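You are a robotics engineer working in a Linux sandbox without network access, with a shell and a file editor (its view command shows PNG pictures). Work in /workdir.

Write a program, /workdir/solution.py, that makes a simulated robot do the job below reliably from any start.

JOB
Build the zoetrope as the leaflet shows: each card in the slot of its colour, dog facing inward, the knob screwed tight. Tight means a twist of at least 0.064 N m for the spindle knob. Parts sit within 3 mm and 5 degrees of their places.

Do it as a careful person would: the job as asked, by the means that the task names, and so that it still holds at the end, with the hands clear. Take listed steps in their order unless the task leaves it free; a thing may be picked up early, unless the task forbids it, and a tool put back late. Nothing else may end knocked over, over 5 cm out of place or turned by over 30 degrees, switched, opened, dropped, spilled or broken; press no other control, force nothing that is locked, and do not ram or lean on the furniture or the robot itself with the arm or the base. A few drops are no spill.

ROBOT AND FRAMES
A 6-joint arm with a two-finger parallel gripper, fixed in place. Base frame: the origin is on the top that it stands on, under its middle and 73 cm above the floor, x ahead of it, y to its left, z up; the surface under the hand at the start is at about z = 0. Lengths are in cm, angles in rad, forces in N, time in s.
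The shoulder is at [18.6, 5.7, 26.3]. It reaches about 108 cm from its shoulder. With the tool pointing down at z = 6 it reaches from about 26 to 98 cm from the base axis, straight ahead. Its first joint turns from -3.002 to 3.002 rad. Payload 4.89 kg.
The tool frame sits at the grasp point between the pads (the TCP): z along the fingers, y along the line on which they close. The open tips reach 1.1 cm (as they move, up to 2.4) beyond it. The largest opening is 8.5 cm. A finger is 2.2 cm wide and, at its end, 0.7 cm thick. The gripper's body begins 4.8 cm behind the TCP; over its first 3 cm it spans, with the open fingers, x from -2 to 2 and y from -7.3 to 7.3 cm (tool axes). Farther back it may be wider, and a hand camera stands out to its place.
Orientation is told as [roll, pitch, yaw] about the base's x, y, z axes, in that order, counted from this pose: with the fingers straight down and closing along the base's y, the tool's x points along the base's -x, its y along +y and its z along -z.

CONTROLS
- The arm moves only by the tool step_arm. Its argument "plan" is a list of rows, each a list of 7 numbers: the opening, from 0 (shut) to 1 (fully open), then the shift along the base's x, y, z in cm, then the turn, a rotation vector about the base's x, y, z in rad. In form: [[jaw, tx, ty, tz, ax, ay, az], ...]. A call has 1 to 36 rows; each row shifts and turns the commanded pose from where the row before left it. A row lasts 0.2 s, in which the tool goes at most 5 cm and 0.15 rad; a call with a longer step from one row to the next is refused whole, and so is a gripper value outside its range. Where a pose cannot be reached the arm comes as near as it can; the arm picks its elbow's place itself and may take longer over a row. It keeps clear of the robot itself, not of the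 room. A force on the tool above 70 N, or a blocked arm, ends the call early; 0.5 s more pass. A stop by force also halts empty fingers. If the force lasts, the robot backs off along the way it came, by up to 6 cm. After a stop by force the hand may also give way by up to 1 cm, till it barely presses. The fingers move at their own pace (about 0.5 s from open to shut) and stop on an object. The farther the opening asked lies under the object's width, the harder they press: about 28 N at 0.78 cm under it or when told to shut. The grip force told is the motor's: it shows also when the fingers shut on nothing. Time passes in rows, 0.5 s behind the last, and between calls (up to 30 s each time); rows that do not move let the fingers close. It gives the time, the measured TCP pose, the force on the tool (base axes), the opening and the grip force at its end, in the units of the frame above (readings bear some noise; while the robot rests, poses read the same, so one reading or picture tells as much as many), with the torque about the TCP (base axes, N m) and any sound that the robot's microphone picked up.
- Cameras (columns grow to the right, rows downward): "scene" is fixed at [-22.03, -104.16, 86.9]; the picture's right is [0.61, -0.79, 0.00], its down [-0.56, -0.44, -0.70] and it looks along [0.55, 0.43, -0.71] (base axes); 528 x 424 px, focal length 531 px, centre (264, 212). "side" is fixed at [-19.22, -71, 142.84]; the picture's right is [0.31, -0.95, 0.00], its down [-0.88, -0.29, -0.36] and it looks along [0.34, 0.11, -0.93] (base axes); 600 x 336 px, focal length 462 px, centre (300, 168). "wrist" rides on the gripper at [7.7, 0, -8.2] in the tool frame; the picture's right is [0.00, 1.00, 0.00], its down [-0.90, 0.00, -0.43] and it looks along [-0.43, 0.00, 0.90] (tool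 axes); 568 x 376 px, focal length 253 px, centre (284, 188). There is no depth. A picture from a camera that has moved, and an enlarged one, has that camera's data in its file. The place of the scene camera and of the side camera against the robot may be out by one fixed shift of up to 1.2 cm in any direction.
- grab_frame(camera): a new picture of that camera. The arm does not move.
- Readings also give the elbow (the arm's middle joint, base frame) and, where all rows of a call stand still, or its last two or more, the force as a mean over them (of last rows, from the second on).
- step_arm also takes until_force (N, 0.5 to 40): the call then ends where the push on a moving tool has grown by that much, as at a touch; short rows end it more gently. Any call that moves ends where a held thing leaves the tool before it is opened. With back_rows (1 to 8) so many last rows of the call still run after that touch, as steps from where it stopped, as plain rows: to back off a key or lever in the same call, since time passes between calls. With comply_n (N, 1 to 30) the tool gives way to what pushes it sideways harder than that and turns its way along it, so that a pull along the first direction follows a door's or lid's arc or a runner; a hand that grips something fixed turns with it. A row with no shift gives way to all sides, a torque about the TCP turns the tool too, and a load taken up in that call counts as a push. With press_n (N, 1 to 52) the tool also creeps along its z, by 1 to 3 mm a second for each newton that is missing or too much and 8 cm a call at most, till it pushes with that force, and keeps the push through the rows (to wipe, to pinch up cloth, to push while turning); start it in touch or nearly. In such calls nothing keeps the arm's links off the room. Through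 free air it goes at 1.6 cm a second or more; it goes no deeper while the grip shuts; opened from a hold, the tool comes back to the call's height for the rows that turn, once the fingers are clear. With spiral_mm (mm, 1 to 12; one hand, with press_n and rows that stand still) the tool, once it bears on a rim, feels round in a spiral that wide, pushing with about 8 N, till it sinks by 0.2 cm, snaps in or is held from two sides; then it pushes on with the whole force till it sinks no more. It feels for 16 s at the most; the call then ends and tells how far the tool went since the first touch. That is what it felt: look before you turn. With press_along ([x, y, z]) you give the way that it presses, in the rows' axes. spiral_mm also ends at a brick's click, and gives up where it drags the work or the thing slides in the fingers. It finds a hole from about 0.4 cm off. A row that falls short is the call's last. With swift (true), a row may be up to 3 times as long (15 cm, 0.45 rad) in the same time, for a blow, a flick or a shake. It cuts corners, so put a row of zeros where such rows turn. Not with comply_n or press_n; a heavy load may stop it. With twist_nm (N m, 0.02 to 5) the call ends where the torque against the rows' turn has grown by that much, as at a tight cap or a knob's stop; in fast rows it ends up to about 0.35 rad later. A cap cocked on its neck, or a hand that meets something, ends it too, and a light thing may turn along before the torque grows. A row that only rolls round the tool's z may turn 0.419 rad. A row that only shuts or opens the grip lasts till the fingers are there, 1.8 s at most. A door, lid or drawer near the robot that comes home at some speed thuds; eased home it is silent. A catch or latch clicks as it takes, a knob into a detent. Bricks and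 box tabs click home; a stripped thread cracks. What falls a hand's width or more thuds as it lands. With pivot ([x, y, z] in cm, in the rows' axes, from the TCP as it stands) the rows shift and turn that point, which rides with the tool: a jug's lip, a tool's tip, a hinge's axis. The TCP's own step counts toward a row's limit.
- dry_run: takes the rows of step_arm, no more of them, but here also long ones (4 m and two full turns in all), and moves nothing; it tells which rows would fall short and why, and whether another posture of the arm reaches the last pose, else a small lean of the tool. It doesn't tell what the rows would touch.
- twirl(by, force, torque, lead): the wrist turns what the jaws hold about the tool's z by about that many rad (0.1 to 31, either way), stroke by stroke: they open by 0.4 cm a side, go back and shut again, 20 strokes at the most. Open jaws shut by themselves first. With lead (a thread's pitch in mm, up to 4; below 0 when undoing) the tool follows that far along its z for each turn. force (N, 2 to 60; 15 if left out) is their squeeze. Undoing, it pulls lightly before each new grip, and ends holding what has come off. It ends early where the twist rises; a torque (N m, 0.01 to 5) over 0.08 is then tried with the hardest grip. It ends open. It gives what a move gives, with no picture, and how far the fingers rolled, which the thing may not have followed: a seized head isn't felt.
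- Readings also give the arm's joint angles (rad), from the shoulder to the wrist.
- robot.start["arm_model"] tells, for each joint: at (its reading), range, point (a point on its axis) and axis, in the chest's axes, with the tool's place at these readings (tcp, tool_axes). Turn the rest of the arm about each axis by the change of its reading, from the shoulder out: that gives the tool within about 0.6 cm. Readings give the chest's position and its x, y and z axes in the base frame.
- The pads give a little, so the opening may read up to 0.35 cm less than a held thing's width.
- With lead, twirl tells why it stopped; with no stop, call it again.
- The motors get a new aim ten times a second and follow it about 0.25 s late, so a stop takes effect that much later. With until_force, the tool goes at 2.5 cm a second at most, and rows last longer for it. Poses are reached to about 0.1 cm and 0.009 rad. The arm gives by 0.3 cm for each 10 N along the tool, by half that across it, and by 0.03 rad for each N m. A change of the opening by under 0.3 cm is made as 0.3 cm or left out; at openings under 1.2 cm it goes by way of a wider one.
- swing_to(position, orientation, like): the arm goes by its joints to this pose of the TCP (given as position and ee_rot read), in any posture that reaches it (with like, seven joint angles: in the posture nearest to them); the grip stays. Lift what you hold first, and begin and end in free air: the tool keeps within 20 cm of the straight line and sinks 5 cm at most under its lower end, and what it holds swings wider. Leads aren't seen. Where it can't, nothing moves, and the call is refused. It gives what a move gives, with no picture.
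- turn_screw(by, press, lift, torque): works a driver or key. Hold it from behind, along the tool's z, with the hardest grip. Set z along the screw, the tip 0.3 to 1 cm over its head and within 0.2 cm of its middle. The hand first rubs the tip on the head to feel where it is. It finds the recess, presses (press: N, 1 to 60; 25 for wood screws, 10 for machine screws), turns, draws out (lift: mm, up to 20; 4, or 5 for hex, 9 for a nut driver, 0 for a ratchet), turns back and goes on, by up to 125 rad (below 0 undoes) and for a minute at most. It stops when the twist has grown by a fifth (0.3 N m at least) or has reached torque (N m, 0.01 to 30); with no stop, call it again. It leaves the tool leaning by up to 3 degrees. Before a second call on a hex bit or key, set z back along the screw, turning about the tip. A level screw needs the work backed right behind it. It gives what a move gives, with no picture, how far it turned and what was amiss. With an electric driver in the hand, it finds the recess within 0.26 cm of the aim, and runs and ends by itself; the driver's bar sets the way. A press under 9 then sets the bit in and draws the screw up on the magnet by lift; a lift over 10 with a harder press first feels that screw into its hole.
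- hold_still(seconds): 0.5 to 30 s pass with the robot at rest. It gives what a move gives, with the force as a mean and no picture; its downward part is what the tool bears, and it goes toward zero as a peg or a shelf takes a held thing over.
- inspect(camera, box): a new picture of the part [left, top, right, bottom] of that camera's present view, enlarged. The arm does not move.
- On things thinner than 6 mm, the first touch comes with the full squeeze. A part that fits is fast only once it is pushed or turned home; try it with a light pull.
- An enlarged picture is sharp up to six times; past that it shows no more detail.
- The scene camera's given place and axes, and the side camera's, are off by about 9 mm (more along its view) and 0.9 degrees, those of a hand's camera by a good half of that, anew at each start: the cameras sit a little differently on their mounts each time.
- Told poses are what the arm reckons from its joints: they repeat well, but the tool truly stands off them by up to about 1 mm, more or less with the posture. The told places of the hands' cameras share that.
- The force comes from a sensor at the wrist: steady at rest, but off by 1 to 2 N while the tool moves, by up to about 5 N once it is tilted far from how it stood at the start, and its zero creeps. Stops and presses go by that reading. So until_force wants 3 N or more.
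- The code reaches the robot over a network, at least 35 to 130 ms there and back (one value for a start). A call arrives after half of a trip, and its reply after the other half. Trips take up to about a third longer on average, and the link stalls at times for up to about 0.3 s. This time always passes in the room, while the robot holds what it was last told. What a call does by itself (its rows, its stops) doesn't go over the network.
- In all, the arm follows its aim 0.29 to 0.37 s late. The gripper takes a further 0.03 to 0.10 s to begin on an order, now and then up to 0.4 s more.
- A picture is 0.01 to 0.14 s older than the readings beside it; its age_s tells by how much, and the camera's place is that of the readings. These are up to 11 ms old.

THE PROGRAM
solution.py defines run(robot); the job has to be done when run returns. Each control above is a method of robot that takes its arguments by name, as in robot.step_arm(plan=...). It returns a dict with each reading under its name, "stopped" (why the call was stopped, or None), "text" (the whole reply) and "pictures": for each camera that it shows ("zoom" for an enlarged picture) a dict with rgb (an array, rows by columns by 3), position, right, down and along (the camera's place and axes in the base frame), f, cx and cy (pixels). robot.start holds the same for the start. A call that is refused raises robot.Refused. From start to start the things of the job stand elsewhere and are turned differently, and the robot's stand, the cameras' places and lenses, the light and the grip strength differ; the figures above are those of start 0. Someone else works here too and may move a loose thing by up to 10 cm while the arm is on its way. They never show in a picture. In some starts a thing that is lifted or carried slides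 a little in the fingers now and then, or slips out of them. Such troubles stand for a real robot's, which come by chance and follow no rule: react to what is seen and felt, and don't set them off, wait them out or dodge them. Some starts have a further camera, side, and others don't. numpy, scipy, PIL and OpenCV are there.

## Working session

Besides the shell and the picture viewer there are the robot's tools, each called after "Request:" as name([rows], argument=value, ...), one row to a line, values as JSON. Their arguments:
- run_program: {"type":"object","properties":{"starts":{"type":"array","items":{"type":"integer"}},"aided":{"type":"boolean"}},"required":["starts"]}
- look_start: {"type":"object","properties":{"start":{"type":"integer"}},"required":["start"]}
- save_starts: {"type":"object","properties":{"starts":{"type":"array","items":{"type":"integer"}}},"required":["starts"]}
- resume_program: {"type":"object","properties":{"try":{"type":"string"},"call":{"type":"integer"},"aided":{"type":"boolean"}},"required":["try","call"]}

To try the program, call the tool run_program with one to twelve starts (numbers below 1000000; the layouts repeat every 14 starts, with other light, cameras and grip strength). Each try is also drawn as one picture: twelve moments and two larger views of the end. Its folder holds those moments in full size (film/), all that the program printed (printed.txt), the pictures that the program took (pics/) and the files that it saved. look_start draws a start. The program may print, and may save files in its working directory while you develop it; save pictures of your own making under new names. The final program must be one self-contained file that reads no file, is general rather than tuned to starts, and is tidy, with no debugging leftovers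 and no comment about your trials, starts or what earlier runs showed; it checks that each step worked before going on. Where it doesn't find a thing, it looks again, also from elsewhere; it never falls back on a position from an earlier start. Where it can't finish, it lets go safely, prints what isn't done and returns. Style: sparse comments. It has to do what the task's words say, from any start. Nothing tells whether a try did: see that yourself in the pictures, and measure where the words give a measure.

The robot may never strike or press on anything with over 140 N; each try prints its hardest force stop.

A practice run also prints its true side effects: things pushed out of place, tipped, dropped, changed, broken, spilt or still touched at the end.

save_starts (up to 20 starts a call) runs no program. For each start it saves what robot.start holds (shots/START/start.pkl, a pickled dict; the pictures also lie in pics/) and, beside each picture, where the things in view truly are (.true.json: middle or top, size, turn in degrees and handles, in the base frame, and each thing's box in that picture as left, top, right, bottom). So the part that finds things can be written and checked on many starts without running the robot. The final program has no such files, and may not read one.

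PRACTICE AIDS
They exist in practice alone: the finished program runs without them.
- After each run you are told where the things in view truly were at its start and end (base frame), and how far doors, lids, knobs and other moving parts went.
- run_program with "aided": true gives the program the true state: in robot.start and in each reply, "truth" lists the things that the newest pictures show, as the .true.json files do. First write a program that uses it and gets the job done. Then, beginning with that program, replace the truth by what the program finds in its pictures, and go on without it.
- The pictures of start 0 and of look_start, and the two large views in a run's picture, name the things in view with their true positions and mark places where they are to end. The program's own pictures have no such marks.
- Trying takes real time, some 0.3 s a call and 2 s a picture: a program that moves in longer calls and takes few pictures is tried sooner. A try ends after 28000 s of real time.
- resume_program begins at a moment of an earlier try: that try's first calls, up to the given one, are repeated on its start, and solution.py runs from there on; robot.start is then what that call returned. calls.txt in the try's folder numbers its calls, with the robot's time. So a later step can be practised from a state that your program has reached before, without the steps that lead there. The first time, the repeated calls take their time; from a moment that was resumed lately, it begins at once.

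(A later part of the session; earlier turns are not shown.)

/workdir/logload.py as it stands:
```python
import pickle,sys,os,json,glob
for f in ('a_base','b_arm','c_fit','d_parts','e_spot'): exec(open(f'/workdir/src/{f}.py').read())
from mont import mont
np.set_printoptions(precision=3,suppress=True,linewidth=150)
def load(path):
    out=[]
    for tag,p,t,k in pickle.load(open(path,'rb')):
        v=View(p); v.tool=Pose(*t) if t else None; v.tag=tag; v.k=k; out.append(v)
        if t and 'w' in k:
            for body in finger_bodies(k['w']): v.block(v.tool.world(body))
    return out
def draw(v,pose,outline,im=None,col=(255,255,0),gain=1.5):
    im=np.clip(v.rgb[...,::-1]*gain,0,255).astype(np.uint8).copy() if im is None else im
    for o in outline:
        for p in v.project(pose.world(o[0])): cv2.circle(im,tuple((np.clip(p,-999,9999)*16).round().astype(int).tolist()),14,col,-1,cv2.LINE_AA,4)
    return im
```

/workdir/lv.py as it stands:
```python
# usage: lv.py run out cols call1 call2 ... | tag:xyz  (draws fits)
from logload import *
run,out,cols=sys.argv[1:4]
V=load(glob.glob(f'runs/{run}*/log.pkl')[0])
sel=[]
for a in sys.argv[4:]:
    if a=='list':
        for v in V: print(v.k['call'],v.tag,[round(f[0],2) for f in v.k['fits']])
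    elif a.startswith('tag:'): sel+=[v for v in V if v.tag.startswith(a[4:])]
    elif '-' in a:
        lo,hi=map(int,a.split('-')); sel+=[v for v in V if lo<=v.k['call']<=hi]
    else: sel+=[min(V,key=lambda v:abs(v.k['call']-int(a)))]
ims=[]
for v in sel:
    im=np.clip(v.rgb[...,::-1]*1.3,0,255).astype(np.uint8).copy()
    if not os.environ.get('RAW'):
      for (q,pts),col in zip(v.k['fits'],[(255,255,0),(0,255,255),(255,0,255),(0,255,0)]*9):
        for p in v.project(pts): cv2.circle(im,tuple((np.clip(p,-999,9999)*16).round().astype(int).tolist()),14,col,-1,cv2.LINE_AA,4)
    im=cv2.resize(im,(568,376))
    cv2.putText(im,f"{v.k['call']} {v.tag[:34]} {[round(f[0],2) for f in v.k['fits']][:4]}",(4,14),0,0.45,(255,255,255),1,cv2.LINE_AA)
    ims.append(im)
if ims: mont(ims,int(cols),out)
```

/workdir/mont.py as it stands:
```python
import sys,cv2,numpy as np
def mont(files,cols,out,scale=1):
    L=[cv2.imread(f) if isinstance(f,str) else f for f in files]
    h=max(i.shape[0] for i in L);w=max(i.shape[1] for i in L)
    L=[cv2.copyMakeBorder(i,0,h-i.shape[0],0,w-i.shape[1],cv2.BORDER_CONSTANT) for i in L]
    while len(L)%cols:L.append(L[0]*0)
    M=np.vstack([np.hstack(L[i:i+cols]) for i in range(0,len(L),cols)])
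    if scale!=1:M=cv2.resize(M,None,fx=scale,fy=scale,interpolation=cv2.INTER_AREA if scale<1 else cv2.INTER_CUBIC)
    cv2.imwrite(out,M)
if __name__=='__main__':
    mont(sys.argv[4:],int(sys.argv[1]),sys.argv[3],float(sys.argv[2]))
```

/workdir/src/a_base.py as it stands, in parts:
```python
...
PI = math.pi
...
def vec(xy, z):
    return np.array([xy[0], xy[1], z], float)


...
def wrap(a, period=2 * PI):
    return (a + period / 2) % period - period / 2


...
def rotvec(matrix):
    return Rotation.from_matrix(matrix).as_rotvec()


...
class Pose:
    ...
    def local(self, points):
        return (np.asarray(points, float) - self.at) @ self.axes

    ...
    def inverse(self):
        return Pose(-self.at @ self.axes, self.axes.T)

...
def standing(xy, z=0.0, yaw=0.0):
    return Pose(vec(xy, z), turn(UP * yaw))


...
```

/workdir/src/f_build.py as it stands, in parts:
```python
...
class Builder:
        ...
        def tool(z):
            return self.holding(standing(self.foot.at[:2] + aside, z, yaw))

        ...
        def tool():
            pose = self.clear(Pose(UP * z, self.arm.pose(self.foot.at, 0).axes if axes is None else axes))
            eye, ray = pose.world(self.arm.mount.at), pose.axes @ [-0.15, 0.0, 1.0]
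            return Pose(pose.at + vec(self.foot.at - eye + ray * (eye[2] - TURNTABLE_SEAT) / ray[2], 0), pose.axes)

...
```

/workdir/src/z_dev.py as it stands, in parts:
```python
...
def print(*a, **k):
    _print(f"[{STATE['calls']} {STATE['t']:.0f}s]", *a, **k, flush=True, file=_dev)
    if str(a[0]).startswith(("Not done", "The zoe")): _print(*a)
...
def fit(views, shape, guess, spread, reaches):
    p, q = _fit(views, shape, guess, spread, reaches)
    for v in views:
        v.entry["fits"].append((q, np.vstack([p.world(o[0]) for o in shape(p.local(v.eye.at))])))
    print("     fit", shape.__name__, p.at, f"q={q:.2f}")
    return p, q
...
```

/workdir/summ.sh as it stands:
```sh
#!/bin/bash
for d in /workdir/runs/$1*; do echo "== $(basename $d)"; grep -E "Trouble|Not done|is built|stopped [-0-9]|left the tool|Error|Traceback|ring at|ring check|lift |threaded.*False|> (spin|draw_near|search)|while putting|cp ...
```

Request:
run_program(starts=[28,29,30,31,33,34,37,39,40,41], aided=true)

```text
start 28: the program ran to its end; ended at 1126 s after 781 calls; force stops 0; side effects: none; picture: runs/024_start28/film.png
truly, at the start (base frame, cm): zoetrope foot middle [30.5, -55.3, 4.1], turned 112.0 degrees; picture card middle [34.9, -38.5, 5.5], turned -89.0 degrees; picture card middle [39.6, -68.7, 5.5], turned -90.0 degrees; picture card middle [39.7, -30.4, 5.5], turned -89.0 degrees; picture card middle [44.6, -76.7, 5.5], turned -90.0 degrees; picture card middle [34.7, -30.5, 5.5], turned -89.0 degrees; picture card middle [44.6, -68.7, 5.5], turned -90.0 degrees; picture card middle [39.6, -76.7, 5.5], turned -90.0 degrees; picture card middle [39.9, -38.4, 5.5], turned -89.0 degrees; slotted turntable middle [37.5, -93.0, 1.4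], turned 8.0 degrees; rim ring middle [33.5, -13.5, 0.7], turned 114.0 degrees; bearing collar middle [17.6, -33.8, 0.9], turned -31.0 degrees; nylon washer middle [24.6, -74.5, 2.3], turned 55.0 degrees; nylon washer middle [21.4, -79.1, 2.3], turned 55.0 degrees; spindle knob middle [42.9, -60.7, 1.2], turned -108.0 degrees; leaflet middle [58.1, -58.7, 13.3], turned -91.0 degrees
truly, at the end (base frame, cm): zoetrope foot middle [30.5, -55.3, 4.1], turned 109.0 degrees; picture card middle [29.6, -48.6, 8.6], turned 7.0 degrees; picture card middle [34.7, -50.0, 8.6], turned -38.0 degrees; picture card middle [37.2, -54.5, 8.6], turned -83.0 degrees; picture card middle [35.8, -59.5, 8.6], turned -128.0 degrees; picture card middle [31.4, -62.1, 8.6], turned -173.0 degrees; picture card middle [26.4, -60.7, 8.6], turned 142.0 degrees; picture card middle [23.8, -56.2, 8.6], turned 97.0 degrees; picture card middle [25.1, -51.2, 8.6], turned 52.0 degrees; slotted turntable middle [30.5, -55.4, 5.5], turned 7.0 degrees; rim ring middle [30.6, -55.4, 12.3], turned 94.0 degrees; bearing collar middle [30.5, -55.4, 2.9], turned -14.0 degrees; nylon washer middle [30.5, -55.4, 3.9], turned 92.0 degrees; nylon washer middle [30.5, -55.4, 7.0], turned 94.0 degrees; spindle knob middle [30.5, -55.3, 8.5], turned 27.0 degrees; card rack middle [42.1, -72.7, 1.5], turned -90.0 degrees
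The zoetrope is built.

start 29: the program ran to its end; ended at 1579 s after 1141 calls; force stops 0; side effects: none; picture: runs/024_start29/film.png
truly, at the start (base frame, cm): zoetrope foot middle [29.4, -48.2, 4.1], turned -11.0 degrees; picture card middle [24.7, -33.7, 5.5], turned -78.0 degrees; picture card middle [29.6, -64.4, 5.5], turned -77.0 degrees; picture card middle [27.9, -24.9, 5.5], turned -78.0 degrees; picture card middle [36.2, -71.0, 5.5], turned -77.0 degrees; picture card middle [23.0, -25.9, 5.5], turned -78.0 degrees; picture card middle [34.4, -63.2, 5.5], turned -77.0 degrees; picture card middle [31.4, -72.2, 5.5], turned -77.0 degrees; picture card middle [29.6, -32.7, 5.5], turned -78.0 degrees; slotted turntable middle [43.8, -89.9, 1.4], turned -118.0 degrees; rim ring middle [28.8, -7.1, 0.7], turned 178.0 degrees; bearing collar middle [45.5, -57.6, 0.9], turned -47.0 degrees; nylon washer middle [18.6, -66.2, 2.3], turned 102.0 degrees; nylon washer middle [19.8, -71.7, 2.3], turned 102.0 degrees; spindle knob middle [15.2, -59.5, 1.2], turned -63.0 degrees
truly, at the end (base frame, cm): zoetrope foot middle [29.5, -48.1, 4.1], turned -14.0 degrees; picture card middle [36.0, -49.8, 8.6], turned -104.0 degrees; picture card middle [32.9, -54.0, 8.6], turned -149.0 degrees; picture card middle [27.7, -54.7, 8.6], turned 166.0 degrees; picture card middle [23.6, -51.6, 8.6], turned 121.0 degrees; picture card middle [22.8, -46.5, 8.6], turned 76.0 degrees; picture card middle [25.9, -42.4, 8.6], turned 31.0 degrees; picture card middle [31.0, -41.5, 8.6], turned -14.0 degrees; picture card middle [35.2, -44.6, 8.6], turned -59.0 degrees; slotted turntable middle [29.4, -48.1, 5.5], turned -104.0 degrees; rim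 ring middle [29.3, -48.0, 12.3], turned -155.0 degrees; bearing collar middle [29.5, -48.2, 2.9], turned -104.0 degrees; nylon washer middle [29.5, -48.2, 3.9], turned 121.0 degrees; nylon washer middle [29.4, -48.1, 7.0], turned 121.0 degrees; spindle knob middle [29.5, -48.1, 8.5], turned 96.0 degrees; card rack middle [32.8, -67.7, 1.5], turned -76.0 degrees
The zoetrope is built.

start 30: the program ran to its end; ended at 970 s after 670 calls; force stops 0; side effects: none; picture: runs/024_start30/film.png
truly, at the start (base frame, cm): zoetrope foot middle [51.8, -19.1, 4.1], turned -39.0 degrees; picture card middle [49.6, -0.8, 5.5], turned -59.0 degrees; picture card middle [68.0, -24.5, 5.5], turned -39.0 degrees; picture card middle [49.8, 8.6, 5.5], turned -59.0 degrees; picture card middle [77.4, -25.7, 5.5], turned -39.0 degrees; picture card middle [45.5, 6.1, 5.5], turned -59.0 degrees; picture card middle [71.1, -20.6, 5.5], turned -39.0 degrees; picture card middle [74.2, -29.6, 5.5], turned -39.0 degrees; picture card middle [53.9, 1.8, 5.5], turned -59.0 degrees; slotted turntable middle [90.3, -39.2, 1.4], turned 166.0 degrees; rim ring middle [29.2, 17.0, 0.7], turned 136.0 degrees; bearing collar middle [57.4, -5.3, 0.9], turned -129.0 degrees; nylon washer middle [44.4, -35.2, 2.3], turned 154.0 degrees; nylon washer middle [49.4, -37.6, 2.3], turned 154.0 degrees; spindle knob middle [63.8, -13.0, 1.2], turned 37.0 degrees; card rack middle [49.7, 3.9, 1.5], turned -59.0 degrees
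truly, at the end (base frame, cm): zoetrope foot middle [51.8, -19.1, 4.1], turned -42.0 degrees; picture card middle [49.0, -25.2, 8.6], turned 155.0 degrees; picture card middle [45.4, -21.4, 8.6], turned 110.0 degrees; picture card middle [45.6, -16.3, 8.6], turned 65.0 degrees; picture card middle [49.4, -12.7, 8.6], turned 20.0 degrees; picture card middle [54.5, -12.9, 8.6], turned -25.0 degrees; picture card middle [58.2, -16.7, 8.6], turned -70.0 degrees; picture card middle [58.0, -21.9, 8.6], turned -115.0 degrees; picture card middle [54.1, -25.5, 8.6], turned -160.0 degrees; slotted turntable middle [51.8, -19.1, 5.5], turned 155.0 degrees; rim ring middle [51.8, -19.1, 12.3], turned 112.0 degrees; bearing collar middle [51.8, -19.1, 2.9], turned 79.0 degrees; nylon washer middle [51.8, -19.1, 7.0], turned 149.0 degrees; spindle knob middle [51.8, -19.1, 8.5], turned 136.0 degrees; peg block middle [46.9, -36.4, 1.3], turned -26.0 degrees; card rack middle [72.7, -25.1, 1.5], turned -39.0 degrees
The zoetrope is built.

start 31: the program ran to its end; ended at 1090 s after 728 calls; force stops 0; side effects: none; picture: runs/024_start31/film.png
truly, at the start (base frame, cm): zoetrope foot middle [12.9, -57.1, 4.1], turned 100.0 degrees; picture card middle [32.7, -44.8, 5.5], turned -97.0 degrees; picture card middle [32.0, -72.7, 5.5], turned -77.0 degrees; picture card middle [38.6, -37.4, 5.5], turned -97.0 degrees; picture card middle [38.7, -79.3, 5.5], turned -77.0 degrees; picture card middle [33.6, -36.8, 5.5], turned -97.0 degrees; picture card middle [36.9, -71.5, 5.5], turned -77.0 degrees; picture card middle [33.8, -80.5, 5.5], turned -77.0 degrees; picture card middle [37.7, -45.4, 5.5], turned -97.0 degrees; slotted turntable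 middle [15.7, -91.9, 1.4], turned 37.0 degrees; rim ring middle [42.8, -17.2, 0.7], turned 55.0 degrees; bearing collar middle [32.7, -58.7, 0.9], turned -113.0 degrees; nylon washer middle [21.3, -69.5, 2.3], turned 75.0 degrees; nylon washer middle [19.8, -74.9, 2.3], turned 75.0 degrees; spindle knob middle [25.0, -38.0, 1.2], turned -55.0 degrees; peg block middle [20.6, -72.2, 1.3], turned -105.0 degrees
truly, at the end (base frame, cm): zoetrope foot middle [13.0, -57.1, 4.1], turned 95.0 degrees; picture card middle [10.4, -50.9, 8.6], turned 23.0 degrees; picture card middle [15.6, -50.8, 8.6], turned -22.0 degrees; picture card middle [19.2, -54.4, 8.6], turned -67.0 degrees; picture card middle [19.3, -59.7, 8.6], turned -112.0 degrees; picture card middle [15.7, -63.3, 8.6], turned -157.0 degrees; picture card middle [10.5, -63.5, 8.6], turned 158.0 degrees; picture card middle [6.8, -59.8, 8.6], turned 113.0 degrees; picture card middle [6.7, -54.6, 8.6], turned 68.0 degrees; slotted turntable middle [13.0, -57.1, 5.5], turned 23.0 degrees; rim ring middle [13.1, -57.2, 12.3], turned -14.0 degrees; bearing collar middle [13.0, -57.1, 2.9], turned 118.0 degrees; nylon washer middle [13.0, -57.1, 3.9], turned 54.0 degrees; nylon washer middle [13.0, -57.1, 7.0], turned 52.0 degrees; spindle knob middle [13.0, -57.1, 8.5], turned 22.0 degrees; peg block middle [20.6, -72.2, 1.3], turned -105.0 degrees
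The zoetrope is built.

start 33: the program ran to its end; ended at 1153 s after 797 calls; force stops 0; side effects: none; picture: runs/024_start33/film.png
truly, at the start (base frame, cm): zoetrope foot middle [16.0, -54.8, 4.1], turned -55.0 degrees; picture card middle [29.3, -42.8, 5.5], turned -93.0 degrees; picture card middle [29.8, -70.2, 5.5], turned -93.0 degrees; picture card middle [34.7, -35.1, 5.5], turned -93.0 degrees; picture card middle [34.4, -78.4, 5.5], turned -93.0 degrees; picture card middle [29.7, -34.8, 5.5], turned -93.0 degrees; picture card middle [34.8, -70.4, 5.5], turned -93.0 degrees; picture card middle [29.5, -78.2, 5.5], turned -93.0 degrees; picture card middle [34.3, -43.1, 5.5], turned -93.0 degrees; slotted turntable middle [14.7, -96.6, 1.4], turned -53.0 degrees; rim ring middle [31.8, -17.6, 0.7], turned -143.0 degrees; bearing collar middle [31.0, -62.7, 0.9], turned 107.0 degrees; nylon washer middle [21.4, -72.4, 2.3], turned 93.0 degrees; nylon washer middle [21.7, -78.0, 2.3], turned 93.0 degrees; spindle knob middle [31.7, -53.6, 1.2], turned -14.0 degrees; card rack middle [32.0, -39.0, 1.5], turned -93.0 degrees
truly, at the end (base frame, cm): zoetrope foot middle [16.0, -54.9, 4.1], turned -60.0 degrees; picture card middle [21.6, -51.2, 8.6], turned -56.0 degrees; picture card middle [22.6, -56.3, 8.6], turned -101.0 degrees; picture card middle [19.7, -60.5, 8.6], turned -146.0 degrees; picture card middle [14.6, -61.6, 8.6], turned 169.0 degrees; picture card middle [10.3, -58.7, 8.6], turned 124.0 degrees; picture card middle [9.3, -53.6, 8.6], turned 79.0 degrees; picture card middle [12.2, -49.2, 8.6], turned 34.0 degrees; picture card middle [17.4, -48.2, 8.6], turned -11.0 degrees; slotted turntable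 middle [16.0, -54.9, 5.5], turned -56.0 degrees; rim ring middle [15.9, -54.9, 12.3], turned -176.0 degrees; bearing collar middle [16.0, -54.9, 2.9], turned 89.0 degrees; nylon washer middle [16.0, -54.9, 3.9], turned 118.0 degrees; nylon washer middle [16.0, -54.9, 7.0], turned 136.0 degrees; spindle knob middle [16.0, -54.9, 8.5], turned -17.0 degrees; peg block middle [21.5, -75.2, 1.3], turned -87.0 degrees
The zoetrope is built.

start 34: the program ran to its end; ended at 1489 s after 1151 calls; force stops 0; side effects: none; picture: runs/024_start34/film.png
truly, at the start (base frame, cm): zoetrope foot middle [31.0, -61.8, 4.1], turned -16.0 degrees; picture card middle [25.0, -40.2, 5.5], turned -106.0 degrees; picture card middle [34.5, -76.5, 5.5], turned -93.0 degrees; picture card middle [32.1, -33.9, 5.5], turned -106.0 degrees; picture card middle [39.0, -84.8, 5.5], turned -93.0 degrees; picture card middle [27.3, -32.5, 5.5], turned -106.0 degrees; picture card middle [39.5, -76.8, 5.5], turned -93.0 degrees; picture card middle [34.0, -84.5, 5.5], turned -93.0 degrees; picture card middle [29.8, -41.6, 5.5], turned -106.0 degrees; slotted turntable middle [16.8, -96.1, 1.4], turned 114.0 degrees; rim ring middle [45.2, -24.8, 0.7], turned -87.0 degrees; bearing collar middle [16.2, -57.8, 0.9], turned -48.0 degrees; nylon washer middle [15.9, -73.8, 2.3], turned 96.0 degrees; nylon washer middle [16.4, -79.4, 2.3], turned 96.0 degrees; spindle knob middle [11.2, -50.8, 1.2], turned 149.0 degrees; card rack middle [28.6, -37.1, 1.5], turned -106.0 degrees
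truly, at the end (base frame, cm): zoetrope foot middle [30.1, -82.7, 4.1], turned 47.0 degrees; picture card middle [25.1, -87.1, 9.0], turned 128.0 degrees; picture card middle [23.3, -81.8, 8.6], turned 83.0 degrees; picture card middle [25.9, -77.4, 8.6], turned 38.0 degrees; picture card middle [30.9, -76.0, 8.6], turned -7.0 degrees; picture card middle [35.5, -78.5, 8.6], turned -52.0 degrees; picture card middle [41.9, -65.0, 2.5], turned -6.0 degrees; picture card middle [40.0, -89.3, 6.0], turned -85.0 degrees; picture card middle [29.8, -41.6, 5.5], turned -107.0 degrees; slotted turntable middle [30.1, -82.7, 5.5], turned 128.0 degrees; rim ring middle [45.2, -24.8, 0.7], turned -87.0 degrees; nylon washer middle [30.1, -82.7, 7.1], turned 128.0 degrees; spindle knob middle [30.1, -82.7, 8.5], turned -52.0 degrees; leaflet middle [54.6, -69.8, 13.3], turned -85.0 degrees; card rack middle [42.1, -84.5, 1.5], turned -85.0 degrees; peg block middle [16.2, -76.6, 1.3], turned -84.0 degrees
Not done: the blue card, the purple card, the pink card, the ring

start 37: the program ran to its end; ended at 1443 s after 973 calls; force stops 0; side effects: none; picture: runs/024_start37/film.png
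truly, at the start (base frame, cm): zoetrope foot middle [18.7, -50.2, 4.1], turned 157.0 degrees; picture card middle [24.2, -33.6, 5.5], turned -91.0 degrees; picture card middle [33.0, -65.3, 5.5], turned -92.0 degrees; picture card middle [29.4, -25.8, 5.5], turned -91.0 degrees; picture card middle [37.7, -73.4, 5.5], turned -92.0 degrees; picture card middle [24.4, -25.6, 5.5], turned -91.0 degrees; picture card middle [38.0, -65.4, 5.5], turned -92.0 degrees; picture card middle [32.7, -73.3, 5.5], turned -92.0 degrees; picture card middle [29.2, -33.8, 5.5], turned -91.0 degrees; slotted turntable middle [10.4, -91.0, 1.4], turned 47.0 degrees; rim ring middle [10.8, -29.1, 0.7], turned 3.0 degrees; bearing collar middle [21.4, -64.3, 0.9], turned 163.0 degrees; nylon washer middle [13.4, -62.7, 2.3], turned 95.0 degrees; nylon washer middle [13.8, -68.2, 2.3], turned 95.0 degrees; spindle knob middle [37.3, -24.8, 1.2], turned -60.0 degrees; leaflet middle [53.3, -42.8, 13.3], turned -94.0 degrees
truly, at the end (base frame, cm): zoetrope foot middle [18.7, -50.4, 4.1], turned 152.0 degrees; picture card middle [24.1, -54.5, 8.6], turned -127.0 degrees; picture card middle [19.7, -57.1, 8.6], turned -172.0 degrees; picture card middle [14.6, -55.8, 8.6], turned 143.0 degrees; picture card middle [12.1, -51.3, 8.6], turned 98.0 degrees; picture card middle [13.3, -46.3, 8.6], turned 53.0 degrees; picture card middle [17.8, -43.6, 8.6], turned 8.0 degrees; picture card middle [22.8, -44.9, 8.6], turned -37.0 degrees; picture card middle [25.4, -49.5, 8.6], turned -82.0 degrees; slotted turntable middle [18.7, -50.4, 5.5], turned -127.0 degrees; rim ring middle [18.8, -50.4, 12.3], turned -74.0 degrees; bearing collar middle [18.7, -50.4, 2.9], turned -166.0 degrees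; nylon washer middle [18.7, -50.3, 3.9], turned 72.0 degrees; nylon washer middle [18.7, -50.4, 7.0], turned 67.0 degrees; spindle knob middle [18.7, -50.4, 8.5], turned 130.0 degrees; peg block middle [13.6, -65.4, 1.3], turned -85.0 degrees
The zoetrope is built.

start 39: the program ran to its end; ended at 1037 s after 729 calls; force stops 0; side effects: none; picture: runs/024_start39/film.png
truly, at the start (base frame, cm): zoetrope foot middle [16.3, -49.6, 4.1], turned 99.0 degrees; picture card middle [37.2, -47.6, 5.5], turned -94.0 degrees; picture card middle [36.4, -69.8, 5.5], turned -97.0 degrees; picture card middle [42.7, -39.9, 5.5], turned -94.0 degrees; picture card middle [40.5, -78.4, 5.5], turned -97.0 degrees; picture card middle [37.7, -39.6, 5.5], turned -94.0 degrees; picture card middle [41.4, -70.4, 5.5], turned -97.0 degrees; picture card middle [35.5, -77.8, 5.5], turned -97.0 degrees; picture card middle [42.2, -47.9, 5.5], turned -94.0 degrees; slotted turntable middle [20.8, -98.5, 1.4], turned -175.0 degrees; rim ring middle [51.6, -21.9, 0.7], turned -132.0 degrees; bearing collar middle [23.2, -64.0, 0.9], turned -110.0 degrees; nylon washer middle [10.5, -72.1, 2.3], turned 85.0 degrees; nylon washer middle [10.0, -77.7, 2.3], turned 85.0 degrees; spindle knob middle [27.5, -37.4, 1.2], turned -151.0 degrees; peg block middle [10.2, -74.9, 1.3], turned -95.0 degrees
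truly, at the end (base frame, cm): zoetrope foot middle [16.4, -49.5, 4.1], turned 98.0 degrees; picture card middle [21.4, -54.0, 8.6], turned -131.0 degrees; picture card middle [16.8, -56.3, 8.6], turned -176.0 degrees; picture card middle [11.9, -54.7, 8.6], turned 139.0 degrees; picture card middle [9.6, -50.0, 8.6], turned 94.0 degrees; picture card middle [11.2, -45.1, 8.6], turned 49.0 degrees; picture card middle [15.8, -42.7, 8.6], turned 4.0 degrees; picture card middle [20.8, -44.4, 8.6], turned -41.0 degrees; picture card middle [23.1, -49.1, 8.6], turned -86.0 degrees; slotted turntable middle [16.3, -49.5, 5.5], turned -131.0 degrees; rim ring middle [16.3, -49.5, 12.3], turned 166.0 degrees; bearing collar middle [16.4, -49.5, 2.9], turned -118.0 degrees; nylon washer middle [16.3, -49.5, 3.9], turned 86.0 degrees; nylon washer middle [16.3, -49.5, 7.0], turned 87.0 degrees; spindle knob middle [16.4, -49.5, 8.5], turned -20.0 degrees; peg block middle [10.2, -74.9, 1.3], turned -95.0 degrees
The zoetrope is built.

start 40: the program ran to its end; ended at 1480 s after 1065 calls; force stops 0; side effects: none; picture: runs/024_start40/film.png
truly, at the start (base frame, cm): zoetrope foot middle [50.8, -31.4, 4.1], turned -49.0 degrees; picture card middle [44.1, -14.5, 5.5], turned -14.0 degrees; picture card middle [67.8, -25.0, 5.5], turned -50.0 degrees; picture card middle [37.6, -7.7, 5.5], turned -14.0 degrees; picture card middle [76.8, -27.8, 5.5], turned -50.0 degrees; picture card middle [36.3, -12.5, 5.5], turned -14.0 degrees; picture card middle [71.7, -21.7, 5.5], turned -50.0 degrees; picture card middle [73.0, -31.1, 5.5], turned -50.0 degrees; picture card middle [45.3, -9.7, 5.5], turned -14.0 degrees; slotted turntable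 middle [94.5, -46.1, 1.4], turned 64.0 degrees; rim ring middle [25.9, 7.9, 0.7], turned -79.0 degrees; bearing collar middle [34.9, -26.9, 0.9], turned -1.0 degrees; nylon washer middle [65.4, -38.7, 2.3], turned 127.0 degrees; nylon washer middle [68.8, -43.1, 2.3], turned 127.0 degrees; spindle knob middle [50.9, -5.3, 1.2], turned 123.0 degrees; peg block middle [67.1, -40.9, 1.3], turned -53.0 degrees
truly, at the end (base frame, cm): zoetrope foot middle [50.8, -31.4, 4.1], turned -53.0 degrees; picture card middle [44.5, -28.9, 8.6], turned 69.0 degrees; picture card middle [48.1, -25.2, 8.6], turned 24.0 degrees; picture card middle [53.3, -25.1, 8.6], turned -21.0 degrees; picture card middle [57.0, -28.6, 8.6], turned -66.0 degrees; picture card middle [57.1, -33.8, 8.6], turned -111.0 degrees; picture card middle [53.6, -37.6, 8.6], turned -156.0 degrees; picture card middle [48.4, -37.7, 8.6], turned 159.0 degrees; picture card middle [44.6, -34.1, 8.6], turned 114.0 degrees; slotted turntable middle [50.8, -31.4, 5.5], turned 69.0 degrees; rim ring middle [50.8, -31.5, 12.3], turned -158.0 degrees; spindle knob middle [50.8, -31.4, 8.5], turned -40.0 degrees; peg block middle [67.1, -40.9, 1.3], turned -53.0 degrees; card rack middle [72.3, -26.4, 1.5], turned -50.0 degrees; card rack middle [40.8, -11.2, 1.5], turned -14.0 degrees; leaflet middle [80.5, -6.9, 13.3], turned -43.0 degrees
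The zoetrope is built.

start 41: the program ran to its end; ended at 1159 s after 973 calls; force stops 0; side effects: none; picture: runs/024_start41/film.png
truly, at the start (base frame, cm): zoetrope foot middle [64.4, -28.7, 4.1], turned -179.0 degrees; picture card middle [59.7, -10.0, 5.5], turned -50.0 degrees; picture card middle [80.8, -33.6, 5.5], turned -51.0 degrees; picture card middle [58.4, -0.6, 5.5], turned -50.0 degrees; picture card middle [89.7, -36.7, 5.5], turned -51.0 degrees; picture card middle [54.6, -3.8, 5.5], turned -50.0 degrees; picture card middle [84.7, -30.5, 5.5], turned -51.0 degrees; picture card middle [85.8, -39.8, 5.5], turned -51.0 degrees; picture card middle [63.5, -6.8, 5.5], turned -50.0 degrees; slotted turntable middle [96.4, -51.4, 1.4], turned -137.0 degrees; rim ring middle [44.0, 10.4, 0.7], turned -41.0 degrees; bearing collar middle [57.5, -18.8, 0.9], turned -140.0 degrees; nylon washer middle [71.3, -44.1, 2.3], turned 105.0 degrees; nylon washer middle [72.7, -49.5, 2.3], turned 105.0 degrees; spindle knob middle [74.1, -17.4, 1.2], turned 41.0 degrees; card rack middle [59.1, -5.3, 1.5], turned -50.0 degrees
truly, at the end (base frame, cm): 
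Not done: the pink card, the ring
```

```bash
cd /workdir && ./summ.sh 024 150 | grep -v -E "twists|cpu|lift " | cut -c1-150
```

```text
== 024_start28
[19 29s] Trouble with the foot: the foot has moved
[150 180s] Trouble with the turntable: the fingers met something on the way to the turntable
[160 195s]    threaded turntable False
[525 757s]   the green card stopped 2.7 cm above its seat
[774 1120s] ring at 11.51375633268656
[780 1125s]    ring check [ 0.06  0.02 -0.05] [-0.2 -0.1] 0.7013888888888888
[780 1125s] The zoetrope is built.
== 024_start29
[327 496s]   the red card stopped 1.0 cm above its seat
[388 574s]   the orange card stopped 1.1 cm above its seat
[402 593s]   the orange card stopped 1.2 cm above its seat
[410 606s]   the orange card stopped 1.2 cm above its seat
[429 631s]  > search yellow card
[475 688s]   the yellow card stopped 1.0 cm above its seat
[493 712s]   the yellow card stopped 1.1 cm above its seat
[511 735s]   the yellow card stopped 1.2 cm above its seat
[571 820s]   the green card stopped 1.0 cm above its seat
[584 839s]   the green card stopped 1.2 cm above its seat
[602 863s]   the green card stopped 1.2 cm above its seat
[664 947s]   the teal card stopped 1.0 cm above its seat
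[682 972s]   the teal card stopped 1.2 cm above its seat
[696 991s]   the teal card stopped 1.2 cm above its seat
[800 1133s]   the purple card stopped 1.1 cm above its seat
[809 1147s]   the purple card stopped 1.1 cm above its seat
[827 1170s]   the purple card stopped 1.3 cm above its seat
[845 1194s]   the purple card stopped 1.1 cm above its seat
[856 1209s]   the purple card stopped 1.2 cm above its seat
[918 1288s]   the pink card stopped 1.1 cm above its seat
[932 1307s]   the pink card stopped 1.2 cm above its seat
[950 1331s]   the pink card stopped 1.2 cm above its seat
[960 1346s]   the pink card stopped 1.0 cm above its seat
[977 1368s]   the pink card stopped 1.4 cm above its seat
[990 1386s]   the pink card stopped 1.2 cm above its seat
[1008 1410s]   the pink card stopped 1.2 cm above its seat
[1018 1425s]   the pink card stopped 1.2 cm above its seat
[1018 1425s] Trouble with the pink card: the pink card does not go in
[1079 1497s]   the pink card stopped 1.1 cm above its seat
[1134 1572s] ring at 11.402062799617719
[1140 1578s]    ring check [-0.2   0.2  -0.04] [-0.1  0.6] 0.7014925373134329
[1140 1578s] The zoetrope is built.
== 024_start30
[663 964s] ring at 11.413986805471819
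[669 969s]    ring check [-0.01  0.04 -0.12] [-0.3  0.2] 0.7214285714285714
[669 969s] The zoetrope is built.
== 024_start31
[642 970s]   the pink card stopped 1.0 cm above its seat
[657 990s]   the pink card stopped 1.5 cm above its seat
[675 1014s]   the pink card stopped 1.4 cm above its seat
[721 1083s] ring at 11.577567979741671
[727 1088s]    ring check [ 0.13 -0.1  -0.11] [-0.2 -0.1] 0.6884057971014492
[727 1088s] The zoetrope is built.
== 024_start33
[190 234s]   the washer stopped 1.2 cm above its seat
[200 245s]   the washer stopped 1.2 cm above its seat
[216 263s]   the washer stopped 1.1 cm above its seat
[231 280s]   the washer stopped 1.1 cm above its seat
[686 997s]   the pink card stopped 1.1 cm above its seat
[697 1013s]   the pink card stopped 1.3 cm above its seat
[711 1033s]   the pink card stopped 1.4 cm above its seat
[729 1057s]   the pink card stopped 1.5 cm above its seat
[737 1070s]   the pink card stopped 1.2 cm above its seat
[790 1146s] ring at 11.400797312019947
[796 1152s]    ring check [-0.04  0.01 -0.16] [-0.5  0.1] 0.7361111111111112
[796 1152s] The zoetrope is built.
== 024_start34
[196 246s] Trouble with the knob: the jaws shut to 0.0 cm, which is not the knob
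[312 493s]  > search red card
[357 550s]   the red card stopped 1.2 cm above its seat
[375 575s]   the red card stopped 1.0 cm above its seat
[465 715s]   the orange card stopped 1.1 cm above its seat
[579 869s]   the green card stopped 1.2 cm above its seat
[633 944s]   the teal card stopped 1.3 cm above its seat
[694 1024s]   the blue card stopped 1.3 cm above its seat
[752 1108s] Trouble with the blue card: the foot is not to be made out
[755 1116s]   while putting back: the hand met something on its way down
[760 1122s]    NOTE after blue card | picture card [41.9, -65.0, 2.5] 90
[760 1122s]    NOTE after blue card | picture card [40.0, -89.3, 6.0] 16
[773 1141s] Trouble with the blue card: the foot is not to be made out
[785 1151s]  > search blue card
[873 1228s] Trouble with the blue card: the blue card is nowhere to be seen
[890 1252s] Trouble with the blue card: the foot is not to be made out
[895 1256s]  > search blue card
[989 1337s] Trouble with the blue card: the blue card is nowhere to be seen
[1006 1360s] Trouble with the blue card: the foot is not to be made out
[1011 1364s]  > search blue card
[1040 1384s]  > search blue card
[1134 1465s] Trouble with the blue card: the blue card is nowhere to be seen
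[1151 1488s] Trouble with the blue card: the foot is not to be made out
[1151 1488s] Not done: the blue card, the purple card, the pink card, the ring
== 024_start37
[377 605s]   the orange card stopped 1.3 cm above its seat
[437 687s]   the yellow card stopped 0.9 cm above its seat
[451 707s]   the yellow card stopped 1.3 cm above its seat
[465 727s]   the yellow card stopped 1.2 cm above its seat
[474 741s]   the yellow card stopped 1.2 cm above its seat
[484 756s]   the yellow card stopped 1.2 cm above its seat
[502 781s]   the yellow card stopped 1.2 cm above its seat
[520 806s]   the yellow card stopped 1.1 cm above its seat
[534 826s]   the yellow card stopped 1.4 cm above its seat
[534 826s] Trouble with the yellow card: the yellow card does not go in
[551 853s]    NOTE after yellow card | picture card [29.5, -25.2, 6.0] 16
[604 926s]   the yellow card stopped 1.3 cm above its seat
[622 952s]   the yellow card stopped 0.8 cm above its seat
[624 955s] Trouble with the yellow card: the arm did not get to [  7.6 -47.6  20.5] (out of reach)
[640 981s]    NOTE after yellow card | picture card [29.4, -26.2, 6.1] 17
[749 1135s]  > spin 4
[966 1436s] ring at 11.470780079318109
[972 1441s]    ring check [ 0.05  0.05 -0.03] [-0.5  0.7] 0.7238805970149254
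[972 1441s] The zoetrope is built.
== 024_start39
[491 717s]  > search green card
[722 1030s] ring at 11.351898716978095
[728 1036s]    ring check [-0.02  0.01 -0.06] [-0.9  0.3] 0.7222222222222222
[728 1036s] The zoetrope is built.
== 024_start40
[361 551s]  > search red card
[437 640s] Trouble with the red card: the red card is nowhere to be seen
[451 661s]  > search red card
[530 756s] Trouble with the red card: the red card is nowhere to be seen
[954 1341s]   the purple card stopped 0.9 cm above its seat
[1058 1473s] ring at 11.5408184088655
[1064 1478s]    ring check [-0.03 -0.12 -0.05] [-0.2 -0.2] 0.6690647482014388
[1064 1478s] The zoetrope is built.
== 024_start41
[159 140s]  > draw_near [ 96.44 -51.52   0.  ]
[647 819s]   the blue card stopped 1.1 cm above its seat
[748 941s]   the pink card stopped 3.1 cm above its seat
[752 944s] Trouble with the pink card: the pink card is not to be made out in the fingers
[850 1031s]  > search pink card
[874 1059s]  > search pink card
[902 1088s] Trouble with the pink card: the hand met something on its way down
[931 1114s] Trouble with the pink card: the arm did not get to [83.5 -3.1 16.2] (out of reach)
[960 1143s] Trouble with the pink card: the arm did not get to [83.5 -2.6 16.2] (out of reach)
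[972 1157s] Not done: the pink card, the ring
```

```bash
cd /workdir && awk '/set_card 0/,/set_card 2/' runs/024_start29/dev.txt | cut -c1-190 | grep -v "fit <lambda>"; head -12 runs/024_start29/dev.txt | cut -c1-150; grep calibrated runs/024*/dev.txt
```

```text
[289 450s]  > set_card 0
[293 453s]    located red card [ 24.93 -33.75   1.6 ] 104
[305 464s]  > take red card [ 24.71 -33.83   1.62] [ 24.71 -33.83   8.94]
[312 475s]      fit sector_shape [ 29.49 -48.11   4.16] q=1.00
[313 475s]      hold change [-0.    0.    0.12] [-0. -0.  0.] w 0.29
[313 475s]      truth picture card [-0.01  0.07  0.06] tilt 0 mine 0.1
[320 486s]      lower 6.8 True 6.7 [ 0.5 -0.3 -0.1]
[327 496s]    ! ['stopped in row 14: the force on the tool changed by as much as was ask'] [35.7, -50.93, 13.23] F [0.4, 0.6, 1.7] w 0.29
[327 496s]      lower 4.26 False 5.79 [0.4 0.6 1.7]
[327 496s]   the red card stopped 1.0 cm above its seat
[330 499s]      fit sector_shape [ 29.4  -48.11   4.15] q=1.00
[331 499s]      hold change [ 0.06  0.   -0.  ] [-0.   -0.17  0.  ] w 0.29
[331 499s]      truth picture card [ 0.01  0.05 -0.06] tilt 0 mine 0.1
[333 504s]      lower 6.8 True 6.81 [ 0.6 -0.8 -0.3]
[340 517s]    ! ['stopped in row 26: the force on the tool changed by as much as was ask'] [35.61, -51.08, 11.85] F [0.9, 0.4, 1.2] w 0.29
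[340 517s]      lower 4.25 False 4.55 [0.9 0.4 1.2]
[345 522s]      fit sector_shape [ 29.36 -48.1    4.12] q=1.00
[346 522s]      fit band_shape [ 35.48 -50.76   4.77] q=0.95
[346 522s]    card check 0 [0.05 0.12 0.05] 0.95 0
[346 522s]  > set_card 1
[349 524s]    located orange card [ 29.86 -64.32   1.6 ] 104
[361 535s]  > take orange card [ 29.57 -64.47   1.67] [ 29.57 -64.47   8.98]
[373 553s]      fit sector_shape [ 29.44 -48.11   4.15] q=1.00
[374 553s]      hold change [0.   0.   0.13] [-0.  0. -0.] w 0.29
[374 553s]      truth picture card [0.05 0.01 0.1 ] tilt 0 mine 0.0
[381 564s]      lower 6.8 True 6.86 [ 1.4 -0.3  0. ]
[388 574s]    ! ['stopped in row 14: the force on the tool changed by as much as was ask'] [31.9, -54.51, 13.27] F [1.0, 0.1, 1.9] w 0.29
[388 574s]      lower 4.25 False 5.82 [1.  0.1 1.9]
[388 574s]   the orange card stopped 1.1 cm above its seat
[391 577s]      fit sector_shape [ 29.46 -48.07   4.17] q=1.00
[392 577s]      hold change [ 0.09 -0.   -0.  ] [0.   0.11 0.  ] w 0.29
[392 577s]      truth picture card [-0.01  0.06 -0.05] tilt 0 mine 0.1
[395 583s]      lower 6.8 True 6.78 [0.4 0.9 0.2]
[402 593s]    ! ['stopped in row 13: the force on the tool changed by as much as was ask'] [31.93, -54.4, 13.27] F [0.9, 0.2, 1.0] w 0.29
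[402 593s]      lower 4.27 False 5.93 [0.9 0.2 1. ]
[402 593s]   the orange card stopped 1.2 cm above its seat
[405 596s]      fit sector_shape [ 29.44 -48.08   4.17] q=1.00
[406 596s]      hold change [-0. -0.  0.] [-0.   -0.03 -0.  ] w 0.29
[406 596s]      truth picture card [-0.    0.02 -0.05] tilt 0 mine 0.0
[408 602s]      lower 6.8 True 6.89 [0.9 0.7 0.7]
[410 606s]    ! ['stopped in row 14: the force on the tool changed by as much as was ask'] [31.96, -54.38, 13.26] F [1.0, -0.3, 1.9] w 0.29
[410 606s]      lower 4.27 False 5.92 [ 1.  -0.3  1.9]
[410 606s]   the orange card stopped 1.2 cm above its seat
[413 609s]      fit sector_shape [ 29.41 -48.09   4.15] q=1.00
[414 609s]      hold change [0.01 0.   0.  ] [0.   0.02 0.  ] w 0.29
[414 609s]      truth picture card [ 0.03  0.01 -0.03] tilt 0 mine 0.2
[421 620s]      lower 6.8 True 6.81 [0.3 0.2 0.3]
[423 626s]    ! ['stopped in row 25: the force on the tool changed by as much as was ask'] [31.79, -54.48, 11.99] F [0.8, -0.3, 1.4] w 0.29
[423 626s]      lower 4.25 False 4.66 [ 0.8 -0.3  1.4]
[428 631s]      fit sector_shape [ 29.45 -48.05   4.15] q=1.00
[429 631s]      fit band_shape [ 32.01 -54.32   4.8 ] q=0.64
[429 631s]    card check 1 [-0.03  0.02  0.04] 0.64 1
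[429 631s]  > set_card 2
[4 6s]  > refind_foot 34.0
[23 35s]    calibrated [ 29.42 -48.18   0.  ] [ 7.67  0.23 -7.53]
[23 35s]  > survey
[38 49s]  > thread collar 2.0
[41 54s]    located collar [ 45.61 -57.65   0.  ] 0
[42 54s]    grip (array([ 45.61, -57.65,   2.66]), 0.86, array([0., 0.]))
[45 60s]      fit collar_shape [ 45.52 -57.58   0.  ] q=1.00
[45 60s]      fit knob_shape [ 45.11 -57.76   0.  ] q=0.31
[45 60s]  > take collar [ 45.52 -57.58   0.  ] [ 45.52 -57.58   2.66]
[59 78s]      fit foot_shape [ 29.47 -48.14   0.  ] q=0.95
[60 78s]      fit <lambda> [ 29.48 -48.12  11.32] q=0.78
[60 78s]      hold change [ 0.12  0.03 -0.11] [-0.    0.44  0.  ] w 2.27
runs/024_start28/dev.txt:[41 63s]    calibrated [ 30.47 -55.39   0.  ] [ 8.15  0.77 -8.59]
runs/024_start29/dev.txt:[23 35s]    calibrated [ 29.42 -48.18   0.  ] [ 7.67  0.23 -7.53]
runs/024_start30/dev.txt:[20 28s]    calibrated [ 51.79 -19.14   0.  ] [ 8.23  0.02 -8.4 ]
runs/024_start31/dev.txt:[23 36s]    calibrated [ 12.98 -57.09   0.  ] [ 7.46 -0.11 -8.64]
runs/024_start33/dev.txt:[20 30s]    calibrated [ 15.99 -54.79   0.  ] [ 8.1   0.46 -8.72]
runs/024_start34/dev.txt:[21 33s]    calibrated [ 31.03 -61.82   0.  ] [ 7.86  0.07 -8.27]
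runs/024_start37/dev.txt:[20 31s]    calibrated [ 18.72 -50.19   0.  ] [ 7.24  0.11 -7.41]
runs/024_start39/dev.txt:[24 36s]    calibrated [ 16.33 -49.59   0.  ] [ 7.98 -0.25 -8.49]
runs/024_start40/dev.txt:[19 28s]    calibrated [ 50.83 -31.35   0.  ] [ 7.68 -0.24 -8.16]
runs/024_start41/dev.txt:[20 28s]    calibrated [ 64.44 -28.72   0.  ] [ 8.23 -0.09 -8.64]
```

```bash
cd /workdir && cat > t_cal.py <<'E'
from logload import *
# refit the hand camera's mount from all logged views of the bare foot (calibration + survey)
for f in sorted(sum([glob.glob(f'runs/{r}*/log.pkl') for r in sys.argv[1:]],[])):
    V=load(f)
    cal=[v for v in V if v.tag.startswith('calibrate')][-8:]
    sur=[v for v in V if v.k['call']>cal[-1].k['call']][:4]
    m1=sur[0].tool.inverse()*sur[0].eye; m0=cal[0].tool.inverse()*cal[0].eye
    T=[t for t in cal[0].k['truth'] if t['name']=='zoetrope foot'][0]
    W=[(v,[t for t in v.k['truth'] if t['name']=='slotted turntable'][0]) for v in V if v.tag.startswith('measure/measure_stand') and v.k['fits']]
    errs=[];cs=[]
    for v,t in W:
        p,q=fit([v],sector_shape,standing(t['centre'],4.1,math.radians(t['yaw'])+PI/2),(1,1,.03,0,0,.1),(.2,.1,.06))
        if q>.8: errs.append(math.degrees(wrap(p.yaw-math.radians(t['yaw']),PI/4))); cs.append(v.tool.local(p.at)-v.tool.local(vec(t['centre'],4.1)))
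    print(f[5:16],'cal change',np.round(m1.at-m0.at,2),np.round(np.degrees(rotvec(m1.axes@m0.axes.T)),2),'wheel yaw err',np.round(np.mean(errs),2),np.round(np.std(errs),2),len(errs),'centre err (tool)',np.round(np.mean(cs,0),3))
E
python t_cal.py 024 019_start7 019_start8 019_start10 019_start12; python - <<'E'
import pickle
L=pickle.load(open('/workdir/runs/024_start29/log.pkl','rb'))
print(L[-1][3]['truth'][:3])
E
```

```text
019_start10 cal change [ 0.09  0.34 -0.45] [ 0.14 -0.28 -0.56] wheel yaw err -0.21 0.3 25 centre err (tool) [-0.006  0.009 -0.017]
019_start12 cal change [-0.67 -0.08  1.09] [-0.4   0.19 -0.  ] wheel yaw err 0.43 0.16 28 centre err (tool) [-0.009  0.005  0.019]
019_start7/ cal change [ 0.36  0.11 -1.05] [ 0.58 -0.1  -0.2 ] wheel yaw err 0.33 0.28 24 centre err (tool) [ 0.027  0.003 -0.02 ]
019_start8/ cal change [-0.01  0.23 -0.7 ] [-0.68 -0.13 -0.55] wheel yaw err 0.52 0.21 23 centre err (tool) [-0.     0.    -0.001]
024_start28 cal change [ 0.59  0.87 -0.45] [-0.33  0.69 -0.39] wheel yaw err -0.21 0.29 24 centre err (tool) [-0.006 -0.029 -0.032]
024_start29 cal change [-0.1   0.25  0.6 ] [-0.32  0.05 -1.02] wheel yaw err 1.28 0.26 51 centre err (tool) [ 0.006 -0.026 -0.039]
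024_start30 cal change [ 0.7   0.   -0.26] [-0.09 -0.32  0.01] wheel yaw err -0.43 0.25 22 centre err (tool) [-0.022  0.011 -0.   ]
024_start31 cal change [-0.12 -0.2  -0.5 ] [ 0.26 -0.02 -0.02] wheel yaw err -0.46 0.22 25 centre err (tool) [-0.001  0.069 -0.003]
024_start33 cal change [ 0.43  0.65 -0.6 ] [ 0.02  0.12 -0.31] wheel yaw err 0.17 0.28 31 centre err (tool) [0.011 0.01  0.058]
024_start34 cal change [ 0.05  0.16 -0.12] [0.14 0.02 1.01] wheel yaw err -1.03 0.27 25 centre err (tool) [ 0.026  0.023 -0.07 ]
024_start37 cal change [-0.44 -0.    0.71] [-0.05  0.14  0.65] wheel yaw err -0.84 0.27 39 centre err (tool) [ 0.028  0.022 -0.009]
024_start39 cal change [ 0.18 -0.29 -0.36] [-0.4   0.41  0.26] wheel yaw err -0.19 0.32 26 centre err (tool) [-0.008  0.024 -0.029]
024_start40 cal change [ 0.08 -0.11 -0.03] [-0.42  0.02  0.35] wheel yaw err 0.39 0.27 39 centre err (tool) [ 0.01   0.006 -0.045]
[{'name': 'zoetrope foot', 'centre': [29.5, -48.1, 4.1], 'size': [12.8, 12.8, 8.2], 'yaw': -14.0, 'tilt': 0, 'foot_top_z': [0.0, 8.2]}, {'name': 'picture card', 'centre': [36.0, -49.8, 8.6], 'size': [5.0, 0.3, 7.8], 'yaw': -104.0, 'tilt': 1, 'foot_top_z': [4.7, 12.5]}, {'name': 'picture card', 'centre': [32.9, -54.0, 8.6], 'size': [5.0, 0.3, 7.8], 'yaw': -149.0, 'tilt': 0, 'foot_top_z': [4.7, 12.5]}]Traceback (most recent call last):
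  File "/workdir/t_cal.py", line 9, in <module>
    W=[(v,[t for t in v.k['truth'] if t['name']=='slotted turntable'][0]) for v in V if v.tag.startswith('measure/measure_stand') and v.k['fits']]
          ~~~~~~~~~~~~~~~~~~~~~~~~~~~~~~~~~~~~~~~~~~~~~~~~~~~~~~~~~~~^^^
IndexError: list index out of range
```

```bash
cd /workdir && awk '/set_card 5/{c++} c==1' runs/024_start34/dev.txt | cut -c1-200 | head -60; python lv.py 024_start34 /tmp/a.png 3 675-752
```

```text
[657 977s]  > set_card 5
[660 979s]    located blue card [ 39.5  -76.94   1.6 ] 85
[668 986s]      fit <lambda> [ 39.58 -76.76   8.48] q=0.83
[668 986s]      fit <lambda> [ 39.58 -76.76   8.48] q=0.83
[668 986s]      fit <lambda> [ 39.58 -76.76   8.48] q=0.83
[672 991s]  > take blue card [ 39.58 -76.76   1.68] [ 39.58 -76.76   8.99]
[679 1003s]      fit sector_shape [ 31.03 -61.82   4.19] q=1.00
[680 1003s]      fit <lambda> [ 29.65 -65.61  19.69] q=0.87
[680 1003s]      hold change [-0.   -0.   -0.11] [-0. -0. -0.] w 0.29
[680 1003s]      truth picture card [-0.04 -0.12 -0.17] tilt 0 mine 0.4
[687 1014s]      lower 6.8 True 6.83 [-0.4  0.3  0.8]
[694 1024s]    ! ['stopped in row 12: the force on the tool changed by as much as was ask'] [37.46, -64.18, 13.31] F [-0.1, -0.3, 1.6] w 0.29
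[694 1024s]      lower 4.29 False 6.1 [-0.1 -0.3  1.6]
[694 1024s]   the blue card stopped 1.3 cm above its seat
[697 1027s]      fit sector_shape [ 31.03 -61.76   4.19] q=1.00
[698 1027s]      fit <lambda> [ 29.59 -65.78  19.55] q=1.00
[698 1027s]      hold change [-0.11 -0.   -0.  ] [ 0.   -0.08 -0.  ] w 0.29
[698 1027s]      truth picture card [ 0.02 -0.04 -0.07] tilt 0 mine 0.3
[705 1039s]      lower 6.8 True 6.77 [-0.2 -0.3  1. ]
[712 1052s]      lower 4.29 True 4.53 [0.2 0.1 5.1]
[715 1055s]      fit sector_shape [ 31.1  -61.81   4.2 ] q=0.99
[716 1055s]      fit <lambda> [ 29.63 -65.64  19.54] q=1.00
[716 1055s]      hold change [-0.02  0.   -0.  ] [-0.   -0.19  0.  ] w 0.29
[716 1055s]      truth picture card [ 0.02  0.03 -0.06] tilt 0 mine 0.5
[723 1067s]      lower 6.8 True 6.74 [-0.4  0.2  0.4]
[730 1079s]      lower 4.3 True 4.5 [-1.8 -0.1  5.4]
[733 1083s]      fit sector_shape [ 30.24 -62.82   4.2 ] q=0.08
[733 1083s]  > refind_foot
[741 1095s]      fit sector_shape [ 44.26 -63.17   4.1 ] q=0.19
[741 1095s]  > refind_foot
[746 1100s]      fit sector_shape [ 38.73 -72.32   4.1 ] q=0.12
[746 1100s]  > refind_foot
[752 1108s] Trouble with the blue card: the foot is not to be made out
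[752 1108s]  > recover
[755 1116s]    ! ['stopped in row 5: the force on the tool changed by as much as was aske'] [39.74, -76.59, 20.52] F [-0.5, 0.5, -5.8] w 0.32
[755 1116s]   while putting back: the hand met something on its way down
[760 1122s]    NOTE after blue card | picture card [41.9, -65.0, 2.5] 90
[760 1122s]    NOTE after blue card | picture card [40.0, -89.3, 6.0] 16
[762 1125s]      fit sector_shape [ 50.58 -72.89   4.1 ] q=0.12
[762 1125s]  > refind_foot
[773 1141s] Trouble with the blue card: the foot is not to be made out
```

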